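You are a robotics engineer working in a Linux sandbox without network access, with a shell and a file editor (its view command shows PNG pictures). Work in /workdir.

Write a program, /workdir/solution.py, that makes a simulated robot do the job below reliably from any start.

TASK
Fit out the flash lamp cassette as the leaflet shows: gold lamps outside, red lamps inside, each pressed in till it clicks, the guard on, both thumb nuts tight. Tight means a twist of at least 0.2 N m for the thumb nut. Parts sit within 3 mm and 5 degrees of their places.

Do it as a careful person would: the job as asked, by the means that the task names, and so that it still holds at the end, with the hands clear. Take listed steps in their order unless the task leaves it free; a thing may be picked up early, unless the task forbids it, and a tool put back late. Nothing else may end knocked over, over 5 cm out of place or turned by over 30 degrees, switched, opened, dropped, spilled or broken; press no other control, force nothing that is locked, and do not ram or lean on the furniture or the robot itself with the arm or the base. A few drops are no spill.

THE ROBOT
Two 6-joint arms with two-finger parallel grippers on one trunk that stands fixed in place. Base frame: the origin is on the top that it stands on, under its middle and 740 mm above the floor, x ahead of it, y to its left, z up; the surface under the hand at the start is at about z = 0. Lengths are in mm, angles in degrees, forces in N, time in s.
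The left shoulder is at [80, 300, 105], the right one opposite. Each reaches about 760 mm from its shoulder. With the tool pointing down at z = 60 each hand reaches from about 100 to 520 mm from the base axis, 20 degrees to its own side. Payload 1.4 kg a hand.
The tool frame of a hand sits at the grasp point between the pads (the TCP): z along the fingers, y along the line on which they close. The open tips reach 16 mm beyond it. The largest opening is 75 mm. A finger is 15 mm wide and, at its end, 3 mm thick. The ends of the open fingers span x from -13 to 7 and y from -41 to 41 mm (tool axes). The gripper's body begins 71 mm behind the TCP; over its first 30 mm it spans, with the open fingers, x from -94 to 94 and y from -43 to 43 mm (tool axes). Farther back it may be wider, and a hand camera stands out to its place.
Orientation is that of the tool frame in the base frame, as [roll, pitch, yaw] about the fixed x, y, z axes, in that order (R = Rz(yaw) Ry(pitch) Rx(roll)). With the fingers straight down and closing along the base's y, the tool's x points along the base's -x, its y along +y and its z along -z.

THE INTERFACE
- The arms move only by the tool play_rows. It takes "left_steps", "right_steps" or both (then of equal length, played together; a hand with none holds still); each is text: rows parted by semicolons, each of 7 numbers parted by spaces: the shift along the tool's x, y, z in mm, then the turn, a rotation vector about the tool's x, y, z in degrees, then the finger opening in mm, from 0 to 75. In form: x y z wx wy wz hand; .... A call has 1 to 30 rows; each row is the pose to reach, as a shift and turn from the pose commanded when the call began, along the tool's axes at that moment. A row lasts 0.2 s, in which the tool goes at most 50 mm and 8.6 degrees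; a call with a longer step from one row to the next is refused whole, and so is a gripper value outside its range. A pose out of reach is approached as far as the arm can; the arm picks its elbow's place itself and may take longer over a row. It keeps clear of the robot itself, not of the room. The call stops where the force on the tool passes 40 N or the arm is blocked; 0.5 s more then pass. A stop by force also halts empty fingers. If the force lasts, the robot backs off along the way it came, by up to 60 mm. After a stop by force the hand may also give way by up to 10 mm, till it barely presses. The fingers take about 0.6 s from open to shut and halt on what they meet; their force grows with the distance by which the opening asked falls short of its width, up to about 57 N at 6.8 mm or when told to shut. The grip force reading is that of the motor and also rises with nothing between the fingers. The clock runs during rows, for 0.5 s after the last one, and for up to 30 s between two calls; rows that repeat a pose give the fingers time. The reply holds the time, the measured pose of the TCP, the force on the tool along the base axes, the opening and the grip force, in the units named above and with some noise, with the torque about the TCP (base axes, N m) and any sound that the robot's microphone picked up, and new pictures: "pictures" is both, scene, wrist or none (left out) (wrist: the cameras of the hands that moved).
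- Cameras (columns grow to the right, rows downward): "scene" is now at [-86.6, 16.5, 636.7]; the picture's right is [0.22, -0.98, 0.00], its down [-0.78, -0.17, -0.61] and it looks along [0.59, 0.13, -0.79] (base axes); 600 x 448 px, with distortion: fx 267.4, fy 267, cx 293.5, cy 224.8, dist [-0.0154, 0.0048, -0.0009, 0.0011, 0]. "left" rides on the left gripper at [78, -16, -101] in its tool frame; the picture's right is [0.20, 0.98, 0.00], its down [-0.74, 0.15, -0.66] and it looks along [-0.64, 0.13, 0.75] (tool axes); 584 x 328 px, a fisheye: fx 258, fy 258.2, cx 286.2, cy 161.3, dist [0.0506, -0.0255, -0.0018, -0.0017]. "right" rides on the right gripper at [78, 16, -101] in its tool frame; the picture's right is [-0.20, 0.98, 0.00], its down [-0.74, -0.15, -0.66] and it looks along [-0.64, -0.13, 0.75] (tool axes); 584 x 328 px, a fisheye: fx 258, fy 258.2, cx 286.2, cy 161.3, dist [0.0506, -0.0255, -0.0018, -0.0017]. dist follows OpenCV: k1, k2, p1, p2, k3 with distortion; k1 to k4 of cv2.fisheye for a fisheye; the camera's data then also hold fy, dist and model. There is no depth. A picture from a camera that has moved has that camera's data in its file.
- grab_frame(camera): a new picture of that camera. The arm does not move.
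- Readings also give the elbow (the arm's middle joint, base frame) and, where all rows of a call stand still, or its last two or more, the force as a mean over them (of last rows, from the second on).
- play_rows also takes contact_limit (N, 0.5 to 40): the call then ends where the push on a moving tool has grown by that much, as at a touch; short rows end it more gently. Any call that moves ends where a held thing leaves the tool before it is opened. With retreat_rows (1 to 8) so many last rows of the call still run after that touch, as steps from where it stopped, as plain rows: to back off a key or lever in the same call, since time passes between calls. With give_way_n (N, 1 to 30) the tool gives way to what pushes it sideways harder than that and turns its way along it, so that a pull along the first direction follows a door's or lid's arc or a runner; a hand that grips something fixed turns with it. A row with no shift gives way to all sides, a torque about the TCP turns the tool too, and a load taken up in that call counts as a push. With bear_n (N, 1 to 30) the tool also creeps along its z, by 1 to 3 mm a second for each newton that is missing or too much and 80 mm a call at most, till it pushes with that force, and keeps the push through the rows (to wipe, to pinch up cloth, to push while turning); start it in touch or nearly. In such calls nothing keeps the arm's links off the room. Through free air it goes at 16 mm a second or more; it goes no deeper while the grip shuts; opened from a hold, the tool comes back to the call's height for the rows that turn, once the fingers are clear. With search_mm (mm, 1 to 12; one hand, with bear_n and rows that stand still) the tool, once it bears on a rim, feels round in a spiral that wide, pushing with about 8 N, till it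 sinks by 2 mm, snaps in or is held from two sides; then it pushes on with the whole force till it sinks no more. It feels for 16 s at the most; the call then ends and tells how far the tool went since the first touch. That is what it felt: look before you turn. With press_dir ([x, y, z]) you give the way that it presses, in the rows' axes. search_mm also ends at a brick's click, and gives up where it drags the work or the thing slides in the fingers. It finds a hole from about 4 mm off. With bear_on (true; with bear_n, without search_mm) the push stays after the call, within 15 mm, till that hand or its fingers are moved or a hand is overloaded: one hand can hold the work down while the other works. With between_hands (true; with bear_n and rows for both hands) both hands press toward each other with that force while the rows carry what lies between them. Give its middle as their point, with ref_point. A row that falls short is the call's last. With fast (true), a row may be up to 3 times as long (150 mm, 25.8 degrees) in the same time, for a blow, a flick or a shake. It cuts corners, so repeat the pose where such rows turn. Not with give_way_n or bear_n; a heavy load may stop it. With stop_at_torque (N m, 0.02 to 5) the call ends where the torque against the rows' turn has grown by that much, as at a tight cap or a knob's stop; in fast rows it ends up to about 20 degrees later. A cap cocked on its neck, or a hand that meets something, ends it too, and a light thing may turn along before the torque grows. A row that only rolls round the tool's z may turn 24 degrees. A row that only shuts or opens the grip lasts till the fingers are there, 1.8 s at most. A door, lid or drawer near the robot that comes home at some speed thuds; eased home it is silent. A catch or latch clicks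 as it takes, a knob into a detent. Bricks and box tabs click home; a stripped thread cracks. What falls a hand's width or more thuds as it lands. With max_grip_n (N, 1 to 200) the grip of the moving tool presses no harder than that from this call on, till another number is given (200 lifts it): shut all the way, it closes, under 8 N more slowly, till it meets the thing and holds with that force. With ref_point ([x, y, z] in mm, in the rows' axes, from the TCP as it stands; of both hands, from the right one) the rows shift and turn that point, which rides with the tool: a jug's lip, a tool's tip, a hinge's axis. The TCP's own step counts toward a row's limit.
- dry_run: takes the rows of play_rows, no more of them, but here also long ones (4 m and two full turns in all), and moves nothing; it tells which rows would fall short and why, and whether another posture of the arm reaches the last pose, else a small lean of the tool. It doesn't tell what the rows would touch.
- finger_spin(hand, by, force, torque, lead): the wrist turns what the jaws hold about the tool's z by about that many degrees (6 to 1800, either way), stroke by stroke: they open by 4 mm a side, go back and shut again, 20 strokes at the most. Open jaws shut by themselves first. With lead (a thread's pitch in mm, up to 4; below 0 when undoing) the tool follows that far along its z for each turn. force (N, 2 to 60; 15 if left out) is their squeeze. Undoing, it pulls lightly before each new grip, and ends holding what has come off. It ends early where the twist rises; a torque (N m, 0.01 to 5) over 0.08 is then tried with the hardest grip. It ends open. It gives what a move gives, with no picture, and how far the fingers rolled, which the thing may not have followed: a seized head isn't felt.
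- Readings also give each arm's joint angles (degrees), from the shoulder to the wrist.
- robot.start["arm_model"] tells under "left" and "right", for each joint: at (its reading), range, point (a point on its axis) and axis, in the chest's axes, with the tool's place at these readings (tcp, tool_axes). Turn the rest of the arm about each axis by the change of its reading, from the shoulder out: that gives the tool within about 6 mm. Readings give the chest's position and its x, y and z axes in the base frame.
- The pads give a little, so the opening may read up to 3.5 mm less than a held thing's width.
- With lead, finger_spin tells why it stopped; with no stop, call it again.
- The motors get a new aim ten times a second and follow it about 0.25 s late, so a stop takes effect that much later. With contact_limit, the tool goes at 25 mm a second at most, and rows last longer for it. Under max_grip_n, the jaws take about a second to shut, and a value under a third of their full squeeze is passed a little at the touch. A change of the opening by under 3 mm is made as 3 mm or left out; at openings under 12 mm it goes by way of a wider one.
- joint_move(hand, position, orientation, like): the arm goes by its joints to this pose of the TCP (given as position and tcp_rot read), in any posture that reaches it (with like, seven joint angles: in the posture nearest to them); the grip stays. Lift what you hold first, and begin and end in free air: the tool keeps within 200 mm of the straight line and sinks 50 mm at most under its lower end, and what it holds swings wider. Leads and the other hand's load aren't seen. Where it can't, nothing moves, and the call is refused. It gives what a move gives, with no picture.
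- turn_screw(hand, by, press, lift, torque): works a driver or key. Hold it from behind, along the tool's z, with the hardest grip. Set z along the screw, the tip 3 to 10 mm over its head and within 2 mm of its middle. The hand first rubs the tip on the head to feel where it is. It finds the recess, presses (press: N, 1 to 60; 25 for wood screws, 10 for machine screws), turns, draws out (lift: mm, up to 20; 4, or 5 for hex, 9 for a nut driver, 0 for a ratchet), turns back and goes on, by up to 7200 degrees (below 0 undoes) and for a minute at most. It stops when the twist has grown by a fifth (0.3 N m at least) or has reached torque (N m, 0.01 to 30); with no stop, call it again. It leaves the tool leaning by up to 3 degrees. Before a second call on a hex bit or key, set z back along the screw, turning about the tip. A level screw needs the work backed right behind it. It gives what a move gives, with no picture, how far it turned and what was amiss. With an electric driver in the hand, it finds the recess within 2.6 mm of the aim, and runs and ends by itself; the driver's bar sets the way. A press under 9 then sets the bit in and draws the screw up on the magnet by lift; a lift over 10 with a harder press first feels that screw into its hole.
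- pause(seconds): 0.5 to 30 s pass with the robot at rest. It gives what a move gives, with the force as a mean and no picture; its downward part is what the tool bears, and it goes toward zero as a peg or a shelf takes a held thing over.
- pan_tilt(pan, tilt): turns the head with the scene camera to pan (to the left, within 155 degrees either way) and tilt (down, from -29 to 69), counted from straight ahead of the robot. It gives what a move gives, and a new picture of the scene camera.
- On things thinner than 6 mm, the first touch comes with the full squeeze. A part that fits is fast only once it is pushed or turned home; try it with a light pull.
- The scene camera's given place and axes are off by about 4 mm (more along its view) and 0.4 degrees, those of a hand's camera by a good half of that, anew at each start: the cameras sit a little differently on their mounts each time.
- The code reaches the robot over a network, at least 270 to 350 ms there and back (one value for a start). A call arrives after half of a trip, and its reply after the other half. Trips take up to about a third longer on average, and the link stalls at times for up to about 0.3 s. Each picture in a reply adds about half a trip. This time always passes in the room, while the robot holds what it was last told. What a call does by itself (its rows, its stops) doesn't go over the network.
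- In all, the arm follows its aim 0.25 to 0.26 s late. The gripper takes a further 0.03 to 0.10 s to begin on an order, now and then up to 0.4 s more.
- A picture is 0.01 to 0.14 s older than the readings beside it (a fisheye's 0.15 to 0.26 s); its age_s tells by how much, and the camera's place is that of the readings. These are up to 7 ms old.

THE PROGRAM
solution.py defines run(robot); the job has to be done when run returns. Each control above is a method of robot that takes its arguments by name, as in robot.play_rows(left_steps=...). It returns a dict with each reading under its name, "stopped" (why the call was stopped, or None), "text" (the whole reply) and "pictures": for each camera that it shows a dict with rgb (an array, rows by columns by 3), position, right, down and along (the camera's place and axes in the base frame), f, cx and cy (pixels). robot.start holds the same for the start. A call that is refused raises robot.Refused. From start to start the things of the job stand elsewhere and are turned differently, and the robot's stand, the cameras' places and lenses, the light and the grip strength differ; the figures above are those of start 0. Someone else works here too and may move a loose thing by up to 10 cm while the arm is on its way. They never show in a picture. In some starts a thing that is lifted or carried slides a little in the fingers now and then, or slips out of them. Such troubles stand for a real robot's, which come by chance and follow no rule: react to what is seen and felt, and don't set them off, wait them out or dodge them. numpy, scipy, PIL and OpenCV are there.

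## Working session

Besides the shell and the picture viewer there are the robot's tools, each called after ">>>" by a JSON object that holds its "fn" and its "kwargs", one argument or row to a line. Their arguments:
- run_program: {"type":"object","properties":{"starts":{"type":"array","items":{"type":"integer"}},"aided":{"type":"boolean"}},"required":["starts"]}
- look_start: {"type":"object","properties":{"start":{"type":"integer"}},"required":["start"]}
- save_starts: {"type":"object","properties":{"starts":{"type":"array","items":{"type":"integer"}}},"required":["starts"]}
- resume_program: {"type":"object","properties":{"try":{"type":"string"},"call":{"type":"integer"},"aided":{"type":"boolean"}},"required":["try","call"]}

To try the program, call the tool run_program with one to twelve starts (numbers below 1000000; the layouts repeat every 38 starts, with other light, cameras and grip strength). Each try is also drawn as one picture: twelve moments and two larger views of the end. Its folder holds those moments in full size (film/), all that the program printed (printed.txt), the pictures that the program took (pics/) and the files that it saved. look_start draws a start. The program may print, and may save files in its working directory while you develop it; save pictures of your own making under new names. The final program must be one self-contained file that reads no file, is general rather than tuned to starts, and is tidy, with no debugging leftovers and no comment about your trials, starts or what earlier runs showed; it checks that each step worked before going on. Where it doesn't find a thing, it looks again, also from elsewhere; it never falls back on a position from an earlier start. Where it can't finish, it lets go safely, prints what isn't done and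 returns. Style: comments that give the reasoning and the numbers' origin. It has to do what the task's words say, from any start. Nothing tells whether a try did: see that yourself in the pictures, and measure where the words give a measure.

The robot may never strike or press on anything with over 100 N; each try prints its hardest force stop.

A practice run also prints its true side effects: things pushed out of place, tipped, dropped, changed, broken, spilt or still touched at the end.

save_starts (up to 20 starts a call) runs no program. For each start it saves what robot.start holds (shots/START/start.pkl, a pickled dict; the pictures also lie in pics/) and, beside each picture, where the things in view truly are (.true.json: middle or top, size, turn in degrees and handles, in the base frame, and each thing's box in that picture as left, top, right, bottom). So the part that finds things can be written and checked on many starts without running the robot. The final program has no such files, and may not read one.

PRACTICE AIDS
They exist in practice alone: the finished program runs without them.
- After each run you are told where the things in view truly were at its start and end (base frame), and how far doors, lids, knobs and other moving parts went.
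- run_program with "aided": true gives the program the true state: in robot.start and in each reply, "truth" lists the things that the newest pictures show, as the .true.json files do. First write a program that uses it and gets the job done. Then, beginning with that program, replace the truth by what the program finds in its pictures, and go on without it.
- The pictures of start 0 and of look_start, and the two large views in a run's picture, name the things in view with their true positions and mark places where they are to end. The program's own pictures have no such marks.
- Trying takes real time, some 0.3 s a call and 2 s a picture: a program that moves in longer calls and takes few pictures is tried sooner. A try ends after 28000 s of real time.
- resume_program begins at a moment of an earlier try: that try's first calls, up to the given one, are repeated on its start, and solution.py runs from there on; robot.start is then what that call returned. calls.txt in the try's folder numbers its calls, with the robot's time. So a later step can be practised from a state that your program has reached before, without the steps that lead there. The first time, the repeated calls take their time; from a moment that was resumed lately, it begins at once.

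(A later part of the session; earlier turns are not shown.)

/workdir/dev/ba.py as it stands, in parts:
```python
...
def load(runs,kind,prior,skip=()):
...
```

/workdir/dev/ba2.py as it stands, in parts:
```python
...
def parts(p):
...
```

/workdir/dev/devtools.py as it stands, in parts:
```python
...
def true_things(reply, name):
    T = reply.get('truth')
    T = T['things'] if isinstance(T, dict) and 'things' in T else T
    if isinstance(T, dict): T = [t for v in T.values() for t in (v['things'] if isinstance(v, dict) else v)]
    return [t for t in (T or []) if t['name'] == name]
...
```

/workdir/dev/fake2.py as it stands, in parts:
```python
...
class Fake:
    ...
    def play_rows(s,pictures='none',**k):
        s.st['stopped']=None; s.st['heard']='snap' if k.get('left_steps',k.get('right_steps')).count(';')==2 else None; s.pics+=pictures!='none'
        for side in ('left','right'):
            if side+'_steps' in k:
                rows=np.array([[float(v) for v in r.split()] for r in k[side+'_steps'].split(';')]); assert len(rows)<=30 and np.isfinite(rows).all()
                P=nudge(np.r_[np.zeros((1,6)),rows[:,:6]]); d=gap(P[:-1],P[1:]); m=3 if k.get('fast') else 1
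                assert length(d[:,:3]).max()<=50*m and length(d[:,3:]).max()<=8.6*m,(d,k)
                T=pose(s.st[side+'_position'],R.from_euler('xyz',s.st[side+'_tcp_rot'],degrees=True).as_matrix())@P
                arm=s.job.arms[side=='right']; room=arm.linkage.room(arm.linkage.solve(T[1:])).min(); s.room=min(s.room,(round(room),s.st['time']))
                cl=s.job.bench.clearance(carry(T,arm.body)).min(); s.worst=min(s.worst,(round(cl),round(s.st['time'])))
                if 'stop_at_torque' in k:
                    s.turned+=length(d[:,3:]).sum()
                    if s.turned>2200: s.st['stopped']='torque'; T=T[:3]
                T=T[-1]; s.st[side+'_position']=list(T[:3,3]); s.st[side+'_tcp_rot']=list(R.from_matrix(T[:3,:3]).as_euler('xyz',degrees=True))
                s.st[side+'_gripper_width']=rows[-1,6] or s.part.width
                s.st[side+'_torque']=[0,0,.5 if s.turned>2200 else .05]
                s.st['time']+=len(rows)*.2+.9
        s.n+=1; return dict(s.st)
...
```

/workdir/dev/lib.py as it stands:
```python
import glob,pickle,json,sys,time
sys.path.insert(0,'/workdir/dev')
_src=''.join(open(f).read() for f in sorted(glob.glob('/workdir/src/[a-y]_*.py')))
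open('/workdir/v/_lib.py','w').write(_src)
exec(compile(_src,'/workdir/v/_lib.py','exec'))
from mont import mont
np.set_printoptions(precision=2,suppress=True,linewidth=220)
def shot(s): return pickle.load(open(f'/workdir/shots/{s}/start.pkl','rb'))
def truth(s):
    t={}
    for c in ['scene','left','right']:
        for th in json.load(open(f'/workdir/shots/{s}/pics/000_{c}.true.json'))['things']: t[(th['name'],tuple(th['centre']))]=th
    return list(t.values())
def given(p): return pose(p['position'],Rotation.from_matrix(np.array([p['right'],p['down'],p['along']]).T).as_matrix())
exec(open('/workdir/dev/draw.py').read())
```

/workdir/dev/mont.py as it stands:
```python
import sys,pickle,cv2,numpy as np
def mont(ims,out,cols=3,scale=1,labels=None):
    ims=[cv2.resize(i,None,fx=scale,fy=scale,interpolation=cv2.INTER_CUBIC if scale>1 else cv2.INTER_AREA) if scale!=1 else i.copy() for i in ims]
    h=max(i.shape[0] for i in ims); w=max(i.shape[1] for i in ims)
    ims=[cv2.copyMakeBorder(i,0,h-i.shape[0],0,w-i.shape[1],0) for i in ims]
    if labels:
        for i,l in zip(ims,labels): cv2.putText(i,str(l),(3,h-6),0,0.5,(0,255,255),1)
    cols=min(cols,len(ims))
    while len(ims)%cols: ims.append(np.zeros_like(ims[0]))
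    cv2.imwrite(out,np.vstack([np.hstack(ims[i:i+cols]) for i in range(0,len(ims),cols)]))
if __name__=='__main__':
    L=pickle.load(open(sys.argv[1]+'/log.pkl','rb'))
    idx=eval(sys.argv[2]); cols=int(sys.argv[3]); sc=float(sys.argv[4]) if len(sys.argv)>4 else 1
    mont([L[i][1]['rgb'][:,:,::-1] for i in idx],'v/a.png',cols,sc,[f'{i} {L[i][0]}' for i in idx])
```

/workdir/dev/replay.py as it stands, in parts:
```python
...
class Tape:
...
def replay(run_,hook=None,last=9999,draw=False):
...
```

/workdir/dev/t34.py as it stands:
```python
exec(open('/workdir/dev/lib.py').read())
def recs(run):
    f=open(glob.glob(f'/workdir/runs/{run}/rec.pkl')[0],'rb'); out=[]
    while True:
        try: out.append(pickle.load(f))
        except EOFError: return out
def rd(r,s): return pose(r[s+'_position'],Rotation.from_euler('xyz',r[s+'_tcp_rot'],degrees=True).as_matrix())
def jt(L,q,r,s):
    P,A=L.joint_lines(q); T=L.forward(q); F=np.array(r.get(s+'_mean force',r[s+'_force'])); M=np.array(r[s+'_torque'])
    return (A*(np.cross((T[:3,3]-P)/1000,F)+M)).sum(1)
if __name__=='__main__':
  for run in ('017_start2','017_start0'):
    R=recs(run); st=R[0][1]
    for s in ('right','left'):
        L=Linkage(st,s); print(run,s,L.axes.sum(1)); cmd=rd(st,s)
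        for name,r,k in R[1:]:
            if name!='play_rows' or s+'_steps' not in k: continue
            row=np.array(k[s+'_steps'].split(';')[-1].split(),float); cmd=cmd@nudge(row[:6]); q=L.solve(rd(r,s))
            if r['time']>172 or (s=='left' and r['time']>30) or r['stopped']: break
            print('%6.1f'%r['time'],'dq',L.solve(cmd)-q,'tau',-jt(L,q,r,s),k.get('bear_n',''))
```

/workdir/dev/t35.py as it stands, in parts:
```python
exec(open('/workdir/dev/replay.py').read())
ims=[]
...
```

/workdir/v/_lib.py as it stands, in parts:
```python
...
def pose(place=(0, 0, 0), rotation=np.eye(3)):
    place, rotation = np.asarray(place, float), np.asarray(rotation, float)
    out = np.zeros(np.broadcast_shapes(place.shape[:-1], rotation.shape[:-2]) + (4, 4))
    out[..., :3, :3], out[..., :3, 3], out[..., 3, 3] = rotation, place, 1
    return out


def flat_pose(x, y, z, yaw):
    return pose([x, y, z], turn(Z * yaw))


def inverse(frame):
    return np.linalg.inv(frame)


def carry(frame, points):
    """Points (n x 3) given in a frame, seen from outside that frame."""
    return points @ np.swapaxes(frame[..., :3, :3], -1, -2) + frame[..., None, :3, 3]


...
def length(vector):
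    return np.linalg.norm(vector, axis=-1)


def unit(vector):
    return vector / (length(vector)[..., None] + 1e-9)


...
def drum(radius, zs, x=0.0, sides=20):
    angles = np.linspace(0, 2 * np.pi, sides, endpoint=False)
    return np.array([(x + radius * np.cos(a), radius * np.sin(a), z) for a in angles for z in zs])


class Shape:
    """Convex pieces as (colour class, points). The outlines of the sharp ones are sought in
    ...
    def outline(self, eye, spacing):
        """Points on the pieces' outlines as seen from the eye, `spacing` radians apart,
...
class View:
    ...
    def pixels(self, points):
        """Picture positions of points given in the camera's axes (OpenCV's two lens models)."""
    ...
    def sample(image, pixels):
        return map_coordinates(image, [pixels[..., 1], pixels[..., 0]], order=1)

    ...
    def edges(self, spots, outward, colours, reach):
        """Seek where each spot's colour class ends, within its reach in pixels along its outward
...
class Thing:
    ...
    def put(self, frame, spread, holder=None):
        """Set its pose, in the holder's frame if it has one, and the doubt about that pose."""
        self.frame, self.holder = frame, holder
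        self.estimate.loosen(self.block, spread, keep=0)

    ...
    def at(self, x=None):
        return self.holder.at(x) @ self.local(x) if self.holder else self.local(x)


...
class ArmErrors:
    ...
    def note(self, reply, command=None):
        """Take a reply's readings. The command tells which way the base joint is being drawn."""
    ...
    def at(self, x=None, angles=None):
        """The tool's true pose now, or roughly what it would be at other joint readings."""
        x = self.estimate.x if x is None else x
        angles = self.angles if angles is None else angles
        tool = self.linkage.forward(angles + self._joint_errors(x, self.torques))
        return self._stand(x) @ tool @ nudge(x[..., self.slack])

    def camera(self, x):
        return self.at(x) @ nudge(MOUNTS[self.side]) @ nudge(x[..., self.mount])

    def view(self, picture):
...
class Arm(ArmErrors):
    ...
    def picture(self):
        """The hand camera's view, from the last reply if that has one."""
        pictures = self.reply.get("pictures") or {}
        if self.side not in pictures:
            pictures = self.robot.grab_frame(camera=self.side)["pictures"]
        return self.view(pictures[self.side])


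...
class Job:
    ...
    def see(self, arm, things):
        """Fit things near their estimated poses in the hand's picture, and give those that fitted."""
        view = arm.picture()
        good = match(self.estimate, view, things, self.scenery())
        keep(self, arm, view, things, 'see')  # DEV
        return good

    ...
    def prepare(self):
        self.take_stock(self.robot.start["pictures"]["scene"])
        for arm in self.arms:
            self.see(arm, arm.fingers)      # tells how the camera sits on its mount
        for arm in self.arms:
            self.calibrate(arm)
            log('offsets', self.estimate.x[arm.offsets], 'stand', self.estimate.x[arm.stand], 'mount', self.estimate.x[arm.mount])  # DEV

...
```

View /workdir/v/a.png

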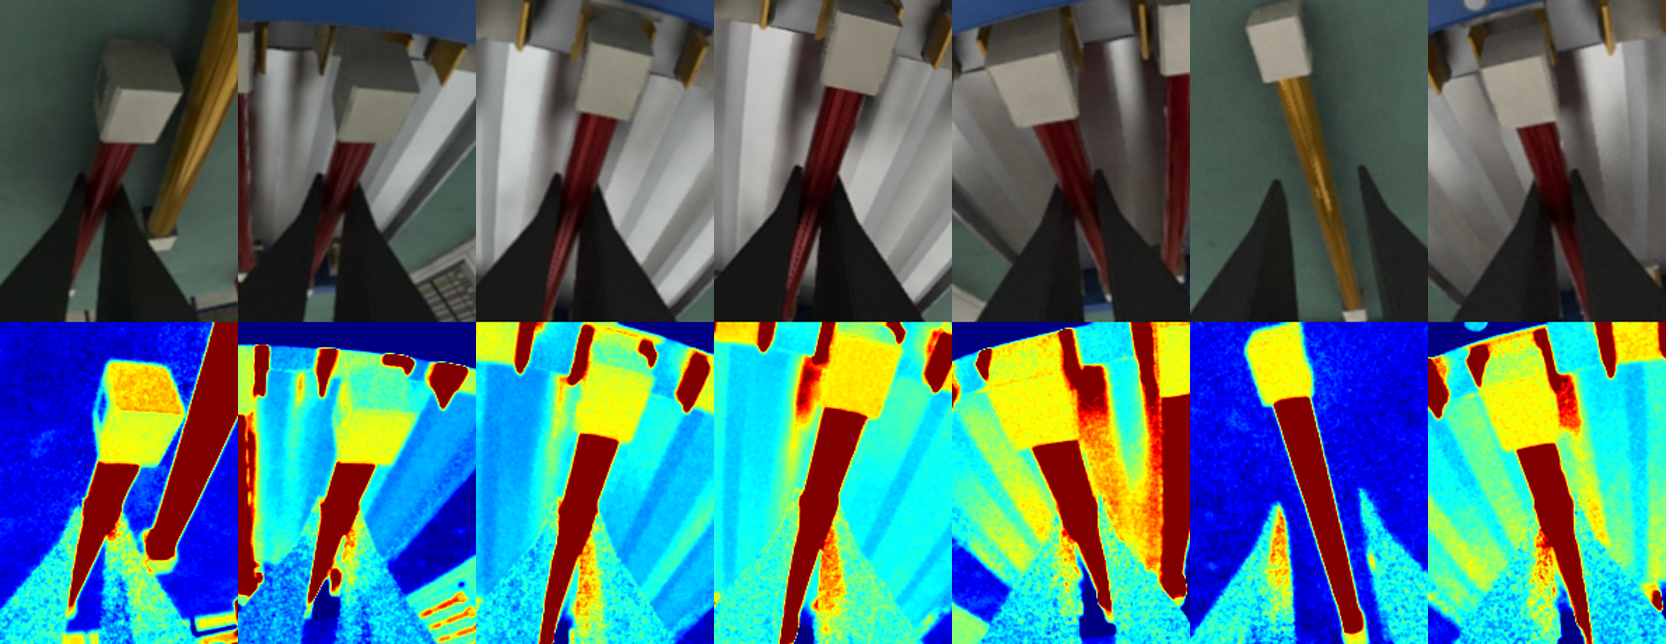

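```bash
cd /workdir && awk '/PLAN guard left/,0' runs/019_start0/log.txt | cut -c1-200 | sed 's/cass true[^e]*err/c/; s/{.fast.*}/fast/' | head -75
```

```text
PLAN guard left home cost 0.0 {'_pitch': 6.0, '_back': 0.0} [184.4 554.9] -> [369.9 225.1] 0.0
  [ 747.2] l 13 [178.7 553.9  42.1] F [-1.3 -0.2 -0.3] w 39.6 g 0 tw 0.04    
  pic 111 see guar 0.99/432 | guar true [195 559  10]/97/0 err [-10.4  -4.1   0.2]
  [ 750.9] l 13 [178.8 555.   18. ] F [-0.7 -2.2  2.5] w 39.6 g 0 tw -0.01    
  [ 752.5] l  3 [179.1 554.3  17.7] F [-0.  -1.2  3.3] w 13.7 g 57 tw -0.06    
  pic 112 see guar 0.96/374 | guar true [195 559  10]/97/0 err [-10.9  -4.    0. ]
  [ 754.7] l  5 [177.3 551.   37.1] F [ 0.3 -0.4 -3.9] w 13.7 g 57 tw -0.03    
  [ 756.6] l  5 [177.1 550.1  93.3] F [-0.5 -0.5 -4.2] w 13.7 g 57 tw 0.02    
  [ 760.0] l 13 [364.1 225.8 100.1] F [-4.   1.  -4.5] w 13.7 g 57 tw -0.03    
  pic 113 see cass 0.82/265 guar 0.88/375 | c [-10.9  -6.5  -0.1] guar true [380 232  93]/97/1 err [-11.4  -5.7   0.3]
  [ 763.6] l 12 [365.2 226.9  82. ] F [ 0.2  0.3 -2.2] w 13.7 g 58 tw -0.01    
  pic 114 see cass 0.78/247 guar 0.92/373 | c [-10.9  -6.6  -0.1] guar true [382 234  74]/97/1 err [-11.9  -6.1   0.4]
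over 26.0 [-2.6 -0.1 26.2 -2.6  0.5 22.7] in hand [-0.1  0.2 -0.9 -0.2 -0.2 -0.1]
  [ 767.2] l 12 [365.3 226.   75.1] F [-0.2 -0.3 -2.5] w 13.7 g 57 tw 0.03    
  pic 115 see cass 0.78/241 guar 0.91/374 | c [-11.   -6.4  -0.1] guar true [382 233  67]/97/0 err [-11.8  -6.5   0.8]
over 18.0 [-1.   0.1 18.4 -1.   0.4 17.3] in hand [-0.1  0.3 -0.9 -0.2 -0.2 -0.1]
  [ 770.8] l 12 [365.6 224.3  74.6] F [ 1.   0.6 -3.2] w 13.7 g 57 tw 0.01    
  pic 116 see cass 0.73/184 guar 0.91/374 | c [-10.9  -6.4  -0.1] guar true [382 231  67]/97/0 err [-11.5  -6.   -0. ]
over 18.0 [ 0.7  0.9 17.5  0.7 -0.1 16.7] in hand [-0.1  0.3 -0.9 -0.2 -0.1 -0.1]
  [ 774.4] l 12 [365.2 225.9  75.2] F [ 1.3 -0.1 -2.7] w 13.7 g 57 tw -0.04    
  pic 117 see cass 0.77/229 guar 0.91/372 | c [-10.9  -6.4  -0.1] guar true [381 233  67]/97/0 err [-11.   -6.4   0.8]
over 18.0 [-0.9 -0.1 17.7 -0.9 -0.2 18.1] in hand [-0.1  0.3 -0.9 -0.2 -0.2 -0.1]
  [ 778.0] l 12 [364.4 224.2  75.8] F [ 0.1  0.6 -3.9] w 13.7 g 57 tw -0.04    
  pic 118 see cass 0.75/204 guar 0.92/373 | c [-10.9  -6.4  -0.1] guar true [381 231  68]/97/0 err [-11.7  -6.1   0.4]
over 18.0 [ 0.7 -1.2 18.6  0.7 -0.8 18.4] in hand [-0.1  0.3 -0.9 -0.2 -0.1 -0.1]
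  [ 781.8] l 13 [365.3 224.8  57.7] F [ 3.  -0.3  0.3] w 13.7 g 57 tw -0.01    
  pic 119 see cass 0.82/195 guar 0.82/352 | c [-10.9  -6.4  -0.1] guar true [382 231  50]/97/0 err [-11.9  -5.5   0.1]
over -2.0 [ 0.2  0.2 -0.5  0.2 -0.2  0.9] in hand [-0.1  0.2 -0.9 -0.2 -0.2 -0.1]
  [ 783.8] l  3 [365.5 224.5  58.4] F [-0.7  0.  -1.1] w 39.8 g 0 tw 0.01    
  [ 785.7] l  5 [367.4 223.7  87.7] F [ 2.9 -0.5 -0.1] w 39.8 g 0 tw 0.01    
  [ 787.3] l  4 [367.8 223.7  92.1] F [-0.5  0.3 -1.4] w 39.8 g 0 tw 0.01    
DONE guard
  [ 790.6] l 12 [225.6 538.7 131.7] F [ 1.   1.1 -0.5] w 39.8 g 0 tw 0.01    
stock: cassette 0.04 [372. 227.] leaflet 1.00 [588. 170.]
   nut 1.00 156,301 nut 0.98 540,331
  [ 796.5] l 13 [544.3 288.5 112.1] F [-6.  -0.8 -2.4] w 74.8 g 0 tw -0.03    
find nut [np.float64(0.99)]
  pic 120 find nut 1.00/32 | nut true [553 338   9]/-149/0 err [-10.2  -6.1  -0. ]
PLAN nut left home cost 0.1 {'_pitch': 0.0} [542.8 331.9] -> [384.5 101.5] 190.0
  [ 800.2] l 13 [545.1 327.1  41.5] F [-1.7 -0.8 -1. ] w 43.7 g 0 tw -0.02    
  pic 121 see nut 0.96/48 | nut true [553 338   9]/-149/0 err [-11.   -6.   -0.1]
  [ 803.9] l 13 [544.6 327.   17.1] F [-3.7 -0.3  0.8] w 43.7 g 0 tw 0.00    
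  [ 805.5] l  3 [546.1 327.6  17.2] F [1.4 0.1 1.4] w 25.8 g 56 tw -0.04    
  pic 122 see nut 0.30/27 | nut true [555 339   9]/-149/0 err [-10.9  -7.1   1.1]
  [ 807.6] l  5 [545.7 327.6  41.8] F [-5.  -0.8 -1.2] w 25.8 g 57 tw 0.05    
  [ 809.6] l  5 [535.5 326.4  88.4] F [4.8 0.3 0.1] w 25.8 g 57 tw 0.06    
  [ 812.4] l 10 [384.8  99.  100.2] F [ 3.5 -1.2  0.7] w 25.8 g 57 tw 0.03    
  pic 123 see cass 0.67/170 guar 0.96/182 nut 0.30/27 | c [-10.9  -6.5  -0. ] guar true [382 231  50]/97/0 err [-11.3  -6.5  -0.1] nut true [399 111  92]/173/1 err [-13
  pic 124 see nut 1.00/29 | nut true [399 111  92]/173/1 err [-12.8  -4.7  -1.7]
  [ 816.2] l 12 [383.3  93.7  86.7] F [-1.5  0.6 -0.4] w 25.8 g 57 tw 0.01    
  pic 125 see cass 0.79/157 guar 0.91/183 nut 1.00/28 | c [-10.8  -6.3  -0. ] guar true [382 231  50]/97/0 err [-11.3  -6.4  -0.2] nut true [397 105  79]/172/1 err [-12
over 16.0 [-0.2 -0.3 16.5] in hand [ 3.3  0.4 -4.  -0.1  0.3  0. ]
  [ 819.8] l 12 [383.3  92.9  78.1] F [ 0.5 -0.5 -1. ] w 25.8 g 57 tw -0.00    
  pic 126 see cass 0.81/156 guar 0.88/185 nut 1.00/29 | c [-10.9  -6.3  -0. ] guar true [382 231  50]/97/0 err [-11.4  -6.4  -0.2] nut true [397 105  70]/172/1 err [-12
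over 8.0 [-0.1 -0.4  7.7] in hand [ 3.7  0.5 -4.4 -0.1  0.4  0. ]
  [ 823.3] l 12 [382.7  92.5  70.6] F [ 1.3 -0.5  2.1] w 25.8 g 57 tw -0.00    
  pic 127 see cass 0.91/148 guar 0.87/166 nut 1.00/28 | c [-10.9  -6.3  -0. ] guar true [382 231  50]/97/0 err [-11.4  -6.4  -0.3] nut true [396 105  63]/172/1 err [-11
over -2.0 [-0.7  0.  -0.1] in hand [ 3.8  0.4 -4.7 -0.2  0.3  0. ]
  [ 827.1] l 13 [387.9 108.6  70.6] F [ 4.7 -3.5  2.5] w 25.8 g 57 tw 0.03 fast   
friction 0.03
  [ 832.5] l 21 [383.2  96.7  65.5] F [ 1.3 -1.2  0.4] w 43.8 g 0 tw -0.03 fast   
  pic 128 see cass 0.89/152 guar 0.82/168 nut 0.16/55 | c [-10.6  -6.   -0. ] guar true [382 231  50]/97/0 err [-11.2  -6.   -0.3] nut true [393 152  42]/10/177 err [ -
  [ 839.1] l 13 [386.9 106.1  65.5] F [ 2.5 -1.1  0.8] w 5.0 g 57 tw 0.09 fast   
friction 0.09
TROUBLE the thumb nut is not between the fingers
  [ 840.8] l  3 [387.2 106.   65.4] F [ 1.3 -0.4  0.3] w 44.1 g 0 tw 0.04    
  [ 842.6] l  5 [386.1 106.9  88.1] F [-0.7  1.1 -1.5] w 44.1 g 0 tw 0.01    
  [ 844.3] l  4 [386.5 106.7  90.7] F [-1.   0.7 -1.4] w 44.1 g 0 tw -0.02    
  [ 850.1] l 25 [226.  535.4 134.9] F [2.4 2.6 1.6] w 44.1 g 0 tw 0.01    
stock: cassette 0.04 [372. 227.] leaflet 1.00 [588. 170.]
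   nut 1.00 156,301
  [ 855.2] l 10 [173.8 251.9 121.3] F [1.7 1.8 1.5] w 75.0 g 0 tw -0.01    
find nut [np.float64(0.91)]
  pic 129 find nut 1.00/31 | nut true [161 306   9]/121/0 err [-11.4  -6.   -0. ]
PLAN nut left home cost inf {'_pitch': -20.0} [149.6 300. ] -> [384.8 101.9] 50.0
```

```bash
cd /workdir && python3 - <<'E'
import sys,cv2
sys.path.insert(0,'dev')
from mont import mont
ims=[cv2.imread('runs/019_start0/k%03d.jpg'%i)[60:460,380:780] for i in (121,122,123,124,126,127,128)]
mont(ims,'v/a.png',4,1)
E
grep -E 'pic.*nut|^over' runs/019_start2/log.txt | tail -42 | sed 's/cass true[^e]*err/c/; s/guar true[^e]*err[^]]*]//' | cut -c1-150 | awk 'NR<14 || NR>24 && NR<34'
```

```text
  pic 071 see nut 0.17/29 | nut true [253 172   9]/169/0 err [-9.   4.1  5.8]
  pic 072 see cass 0.65/164 guar 0.89/288 nut 0.13/30 | c [-8.5  5.1 -0.3]  nut true [409 -59  92]/-131/5 err [-6.4  7.4  3.3]
  pic 073 see nut 0.94/31 | nut true [409 -59  92]/-131/5 err [-5.   6.9 -0.8]
  pic 074 see cass 0.77/173 guar 0.91/275 nut 0.93/30 | c [-8.6  5.2 -0.3]  nut true [421 -61  76]/-128/2 err [-5.5  8.5 -2.1]
over 16.0 [-0.1 -0.4 14.9] in hand [-0.6 -0.7 -4.4 -0.2  0.4 -0. ]
  pic 075 see cass 0.84/165 guar 0.91/275 nut 0.96/28 | c [-8.8  5.4 -0.3]  nut true [422 -61  70]/-128/2 err [-6.3  9.  -2.6]
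over 8.0 [-0.  -0.7  8.5] in hand [-0.2 -0.7 -4.9 -0.1  0.5  0. ]
  pic 076 see cass 0.87/160 guar 0.91/271 nut 1.00/28 | c [-8.7  5.4 -0.3]  nut true [422 -61  63]/-128/1 err [-7.3  9.1 -3. ]
over -2.0 [ 0.7 -0.1  1.1] in hand [ 0.  -0.7 -5.1  0.   0.6 -0. ]
  pic 077 see cass 0.89/160 guar 0.83/250 nut 0.80/54 | c [-8.8  5.7 -0.3]  nut true [420 -58  59]/43/0 err [-4.1  5.9  0.2]
  pic 078 see cass 0.90/158 guar 0.81/248 nut 0.80/54 | c [-8.9  5.8 -0.3]  nut true [420 -58  58]/-145/0 err [-3.9  6.   0.9]
  pic 079 see cass 0.90/159 guar 0.79/250 nut 0.70/54 | c [-9.   5.8 -0.2]  nut true [420 -58  58]/27/0 err [-3.8  6.   0.4]
  pic 080 see cass 0.91/155 guar 0.80/243 nut 0.76/54 | c [-9.1  5.9 -0.2]  nut true [420 -58  57]/-164/0 err [-3.8  6.1  0.9]
  pic 092 see cass 0.50/128 guar 0.90/202 nut 0.58/31 | c [-7.9  6.  -0.2]  nut true [421 192  95]/91/1 err [-13.3   7.6  -0.2]
  pic 093 see cass 0.62/143 guar 0.84/196 nut 0.81/32 | c [-8.1  6.3 -0.2]  nut true [423 190  75]/89/1 err [-13.    7.8  -1.1]
over 16.0 [-0.6 -0.2 15.5] in hand [-1.8  0.2 -0.6 -0.   0.   0. ]
  pic 094 see cass 0.70/143 guar 0.78/201 nut 0.73/30 | c [-8.4  6.4 -0.2]  nut true [421 191  68]/89/0 err [-12.2   7.5  -1.1]
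over 8.0 [0.1 0.7 8.4] in hand [-1.4  0.2 -0.8 -0.   0.   0. ]
  pic 095 see cass 0.70/151 guar 0.77/206 nut 0.69/29 | c [-8.4  6.4 -0.2]  nut true [421 192  59]/89/0 err [-12.    7.5  -1.5]
over -2.0 [ 1.1  0.5 -1. ] in hand [-1.5  0.2 -0.9 -0.   0.   0. ]
  pic 096 see cass 0.70/152 guar 0.66/192 nut 0.88/56 | c [-8.4  6.6 -0.2]  nut true [421 192  58]/-100/0 err [-11.5   6.7   0.2]
  pic 097 see cass 0.73/147 guar 0.65/196 nut 0.71/56 | c [-8.5  6.6 -0.2]  nut true [421 192  58]/69/0 err [-11.4   6.7  -0.4]
```

View /workdir/v/a.png

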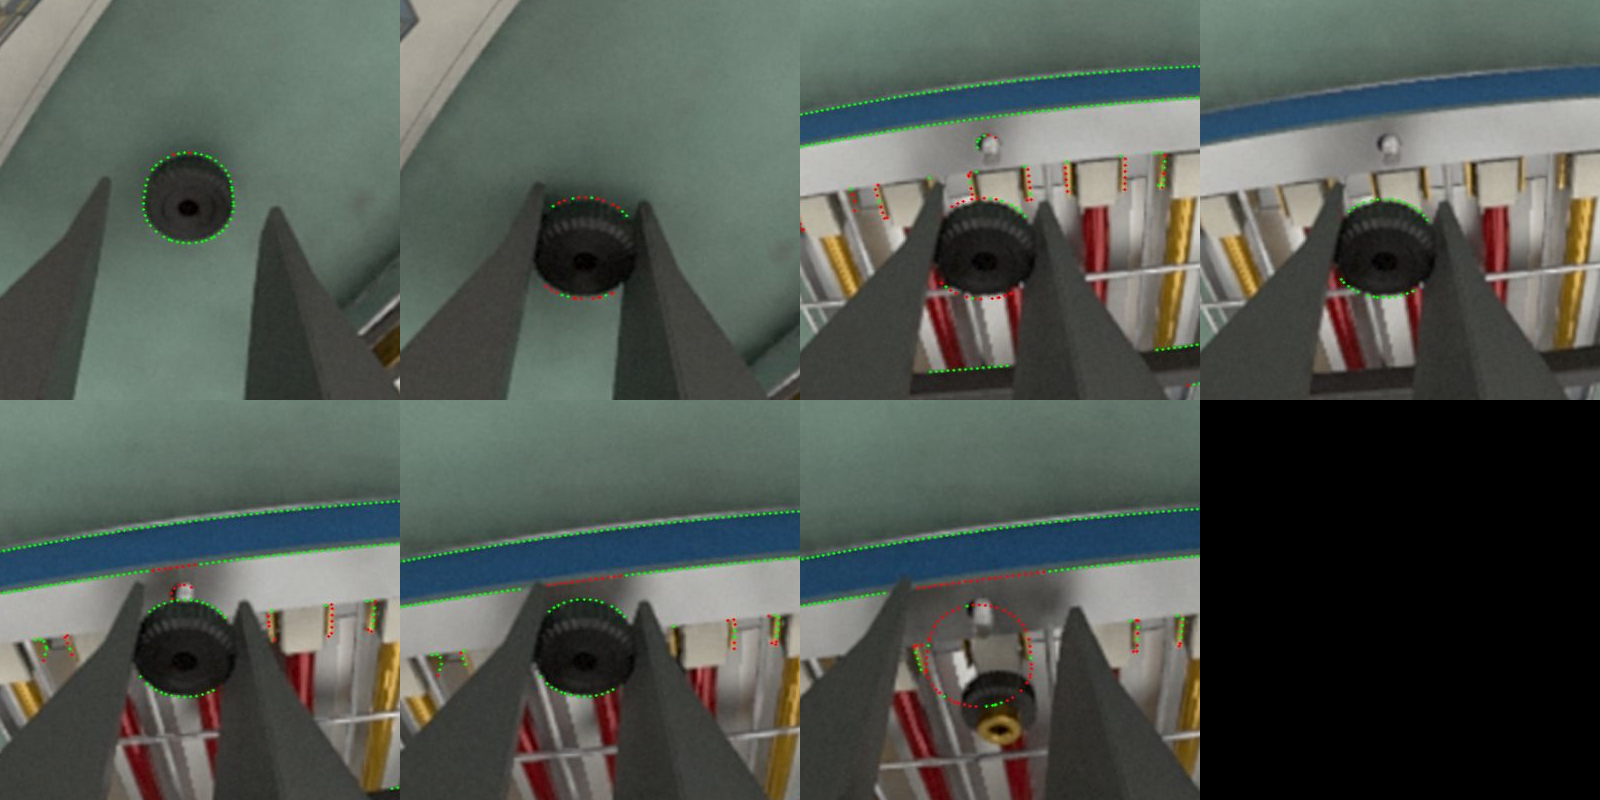

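```bash
cd /workdir && cat > dev/t37.py <<'E'
exec(open('/workdir/dev/t34.py').read().split("if __name__")[0])
ims=[]
for run,ts in (('019_start0',(800.2,805.5,819.8)),('019_start2',(500,620,680))):
    R=[r[1] for r in recs(run)[1:] if r[0]=='play_rows' and r[1].get('pictures')]
    for t in ts:
        r=min(R,key=lambda r:abs(r['time']-t)); p=list(r['pictures'].values())[0]
        c=300 if 'left' in r['pictures'] else 280
        a=(255*(p['rgb'][...,::-1]/255)**.45).astype(np.uint8); y=95 if t==800.2 else 120
        ims.append(cv2.resize(a[y:y+70,c-48:c+22] if 'left' in r['pictures'] else a[y:y+70,c-35:c+35],None,fx=7,fy=7,interpolation=cv2.INTER_CUBIC))
print([t for t in r['truth'] if t['name']=='thumb nut'] if isinstance(r['truth'],list) else r['truth'])
mont(ims,'/workdir/v/a.png',3,1)
E
python3 dev/t37.py | cut -c1-900
```

```text
[{'name': 'thumb nut', 'centre': [420.0, -58.0, 53.0], 'size': [27.0, 27.0, 18.0], 'yaw': 13.0, 'tilt': 0, 'foot_top_z': [44.0, 62.0]}, {'name': 'thumb nut', 'centre': [421.0, 192.0, 56.0], 'size': [27.0, 27.0, 18.0], 'yaw': 32.0, 'tilt': 0, 'foot_top_z': [47.0, 65.0]}]
```

View /workdir/v/a.png

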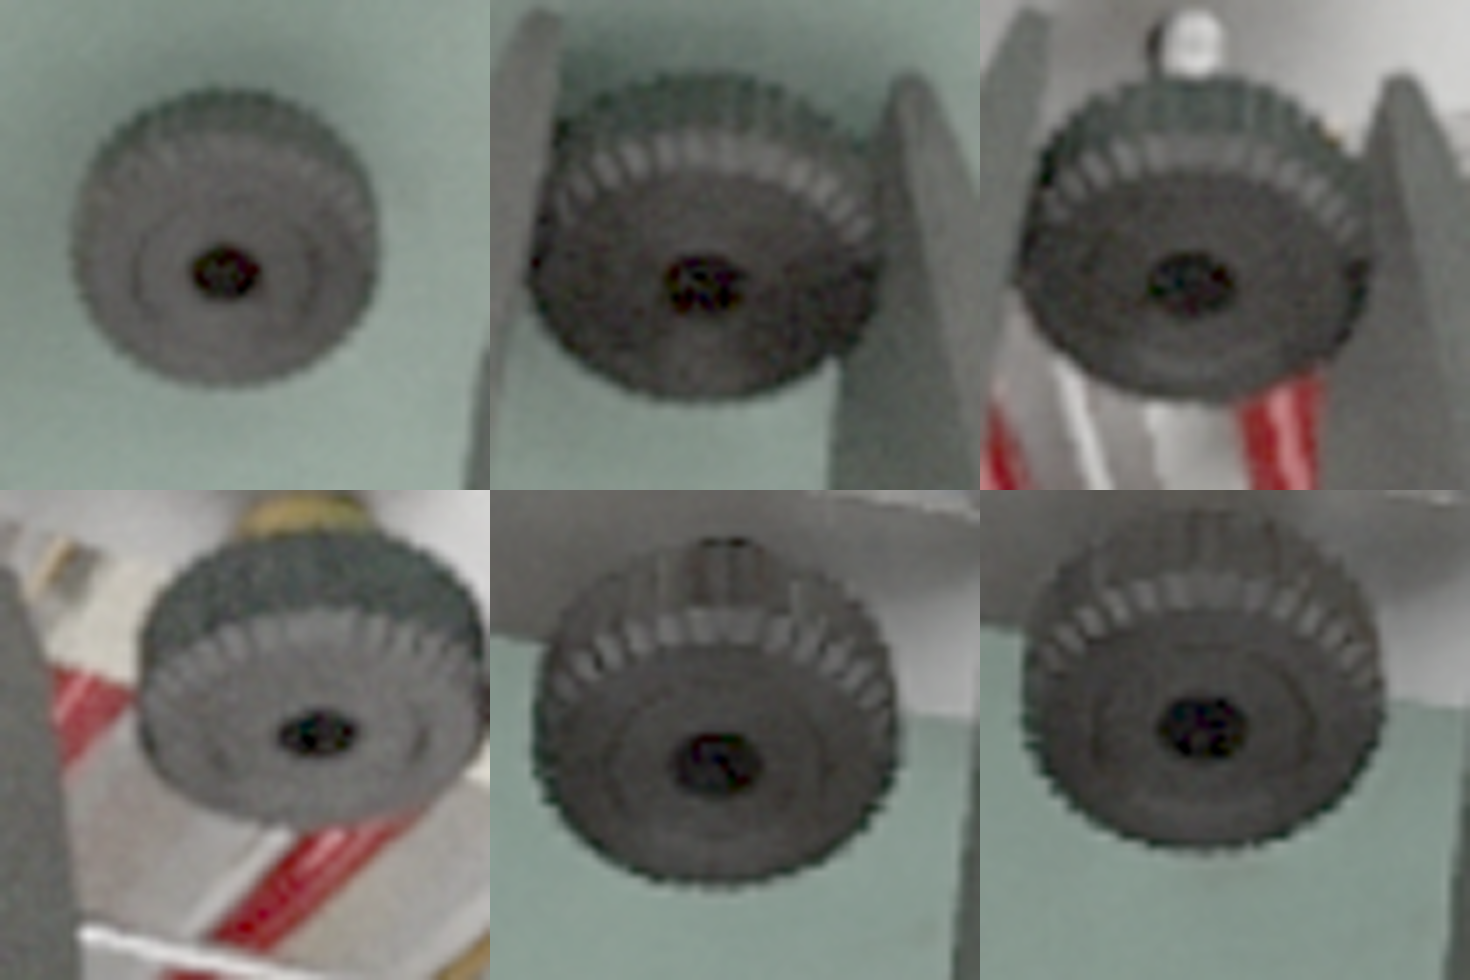

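```bash
cd /workdir && cat > dev/t38.py <<'E'
exec(open('/workdir/dev/replay.py').read())
data=[]
def hook(job,arm,view,things,n):
    for t in things:
        if t.kind=='nut' and t.holder is not arm:
            x=job.estimate.x; fr=t.at().copy()
            if t.holder:
                u=min(true_things(arm.reply,'thumb nut'),key=lambda u:length(np.array(u['centre'])-fr[:3,3])); fr[2,3]=u['foot_top_z'][0]
            data.append((n,view,inverse(view.camera(x))@fr,bool(t.holder)))
replay('019_start2',hook)
for d in data: d[1].camera=None
pickle.dump([(n,{k:v for k,v in vw.__dict__.items() if k!='masks'},f,h) for n,vw,f,h in data],open('/workdir/v/nuts.pkl','wb')); print([d[0] for d in data])
E
time python3 dev/t38.py
```

```text
replay: mismatch at 46.5 play_rows play_rows
[]
real	0m4.688s
user	0m6.173s
sys	0m0.142s
```

```bash
cd /workdir && grep -E 'find|pic 00|offsets' runs/019_start2/log.txt | head -16 | cut -c1-150; echo; grep -E 'find|pic 00|offsets' v/rp/log.txt | head -20 | cut -c1-150
```

```text
  pic 000 see fing 1.00/38 fing 1.00/37 | 
  pic 001 see fing 1.00/37 fing 1.00/38 | 
find cassette [np.float64(0.56), np.float64(0.51), np.float64(0.47), np.float64(0.45)]
  pic 002 find cass 0.92/297 | cass true [421  67  27]/-90/0 err [ 1.7  2.3 -0. ]
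  pic 003 see cass 0.92/244 | cass true [421  67  27]/-90/0 err [ 0.4  3.2 -0. ]
  pic 004 see cass 0.90/382 | cass true [421  67  27]/-90/0 err [-0.1  3.6 -0. ]
offsets [-0.7  1.1 -1.   4.4  1.6 -2.4] stand [ 8.1 -0.7  0.5  0.4 -0.2 -0. ] mount [ 0.1  1.2  1.5 -0.1 -0.   0.2]
find cassette [np.float64(0.5), np.float64(0.46), np.float64(0.41), np.float64(0.41)]
  pic 005 find cass 0.69/275 | cass true [421  67  27]/-90/0 err [-8.6 -7.9 -0. ]
  pic 006 see cass 0.32/387 | cass true [421  67  27]/-90/0 err [-8.6 -7.9 -0. ]
find cassette [np.float64(0.7), np.float64(0.68), np.float64(0.67), np.float64(0.66)]
  pic 007 find cass 0.31/386 | cass true [421  67  27]/-90/0 err [-8.6 -7.9 -0. ]
  pic 008 see cass 0.50/201 | cass true [421  67  27]/-90/0 err [-8.6 -7.9 -0. ]
find cassette [np.float64(0.53), np.float64(0.51), np.float64(0.51), np.float64(0.51)]
  pic 009 find cass 0.50/207 | cass true [421  67  27]/-90/0 err [-13.7  -7.1  -0.1]
offsets [ 2.6  1.9 -5.9  3.9  2.5  2. ] stand [ 7.5 -3.6  9.6 -0.2 -1.   0. ] mount [-1.5  0.2  0.3  0.3  0.2 -0.2]

  pic 000 see fing 1.00/38 fing 1.00/37 | 
  pic 001 see fing 1.00/37 fing 1.00/38 | 
find cassette [np.float64(0.69), np.float64(0.61), np.float64(0.61), np.float64(0.59)]
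  pic 002 find cass 0.91/298 | cass true [421  67  27]/-90/0 err [ 1.7  2.3 -0. ]
  pic 003 see cass 0.92/243 | cass true [421  67  27]/-90/0 err [ 0.4  3.2 -0. ]
  pic 004 see cass 0.89/383 | cass true [421  67  27]/-90/0 err [-0.1  3.7 -0. ]
offsets [-0.7  1.  -1.   4.4  1.7 -2.4] stand [ 8.1 -0.7  0.5  0.4 -0.1  0. ] mount [ 0.1  1.2  1.5 -0.1 -0.   0.2]
find cassette [np.float64(0.59), np.float64(0.56), np.float64(0.48), np.float64(0.44)]
  pic 005 find cass 0.89/283 | cass true [421  67  27]/-90/0 err [ 1.1  4.2 -0. ]
  pic 006 see cass 0.87/373 | cass true [421  67  27]/-90/0 err [ 0.4  3.8 -0. ]
  pic 007 see cass 0.83/275 | cass true [421  67  27]/-90/0 err [-0.7  3.5 -0. ]
offsets [ 1.4 -0.9  0.4 -1.9  1.6  1.2] stand [-0.2 -0.8  0.2  0.1 -0.  -0. ] mount [-1.  -0.4  0.4  0.  -0.  -0.2]
```

```bash
cd /workdir && cat > dev/t38.py <<'E'
exec(open('/workdir/dev/replay.py').read())
from scipy.optimize import least_squares
data=[]
T=Tape('019_start2'); job=Job(T); job.prepare()
for p in job.parts[:6]: p.put(p.place,[.7,.7,.2,.1,.1,.3],job.cassette)
nut=job.parts[6]; guard=job.parts[5]
while 1:
    try: n,r,k=pickle.load(T.f)
    except EOFError: break
    if n!='play_rows': continue
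    arm=job.arms['right_steps' in k]; arm.reply=r; arm.note(r)
    if r['time']<400 or not r.get('pictures') or arm.width<35: continue
    us=true_things(r,'thumb nut')
    if not us: continue
    u=min(us,key=lambda u:length(np.array(u['centre'])-arm.at()[:3,3]))
    if length(np.array(u['centre'])-arm.at()[:3,3])>60: continue
    if u['centre'][2]>40:
        job.see(arm,[job.cassette,guard]); c=job.cassette.at(); s=np.sign((inverse(c)@np.r_[u['centre'],1])[0]); fr=c@pose([125*s,0,u['foot_top_z'][0]])
        if u['foot_top_z'][0]>51: continue
    else:
        fr=flat_pose(*u['centre'][:2],0,0); nut.put(fr,[8,8,0,0,0,0]); job.see(arm,[nut]); fr=nut.at()
    v=arm.picture(); data.append((r['time'],v,inverse(v.camera(job.estimate.x))@fr,u['centre'][2]>40))
def shape(R,z0,c0,c1,top=18):
    return Shape([('dark',np.concatenate([drum(R,(z0+c0,top-c1),sides=48),drum(R-c1,[top],sides=48),drum(R-c0,[z0],sides=48)]))])
def resid(sh,v,fr):
    eye=inverse(fr)[:3,3]; P,O,_=sh.outline(eye,2/258); s=v.pixels(carry(fr,P)); a=unit(v.pixels(carry(fr,P+O*.3))-s)
    d,f=v.edges(s,a,np.array(['dark']*len(s)),np.full(len(s),3.)); f&=v.sample(v.usable,s+3*a)>.9
    return s[f],a[f],d[f]
for par in ((13.5,7.2,.01,1.4),(13.2,7.2,.01,1.4),(13.2,7.2,1.4,1.4),(13.2,7,1.5,2),(13.2,8,1.5,1.5),(13.2,8,1,2)):
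    sh=shape(*par); out=[]
    for t,v,fr,on in data:
        s,a,d=resid(sh,v,fr); A=np.column_stack([a,a[:,0]**2,a[:,1]**2]); w=np.ones(len(d))
        for _ in range(4): c=np.linalg.lstsq(A*w[:,None],d*w,rcond=None)[0]; w=1/np.sqrt(1+((A@c-d)/.3)**2)
        out.append([on,*c])
    out=np.array(out); print(par,'stud',out[out[:,0]==1,1:].mean(0),out[out[:,0]==1,1:].std(0),'table',out[out[:,0]==0,3:].ravel())
E
time python3 dev/t38.py
```

```text
(13.5, 7.2, 0.01, 1.4) stud [ 0.1  0.3 -0.4 -0.9] [0.1 0.9 0.1 1. ] table [ 0.4 -0.5  0.2 -0.6]
(13.2, 7.2, 0.01, 1.4) stud [ 0.1  0.5  0.2 -0.8] [0.1 0.7 0.1 0.7] table [ 0.9 -0.3  0.7 -0.1]
(13.2, 7.2, 1.4, 1.4) stud [ 0.1 -0.1  0.3 -0.1] [0.1 0.7 0.1 0.1] table [1.1 0.7 0.7 0.4]
(13.2, 7, 1.5, 2) stud [0.1 0.3 0.4 0.2] [0.1 0.7 0.1 0.2] table [1.2 0.9 0.8 0.7]
(13.2, 8, 1.5, 1.5) stud [ 0.1 -0.6  0.3  0.5] [0.1 0.8 0.1 0.2] table [1.1 1.3 0.7 0.8]
(13.2, 8, 1, 2) stud [0.1 0.1 0.4 0.5] [0.1 0.7 0.1 0.2] table [1.2 1.3 0.8 0.8]
real	0m10.438s
user	0m16.549s
sys	0m0.444s
```

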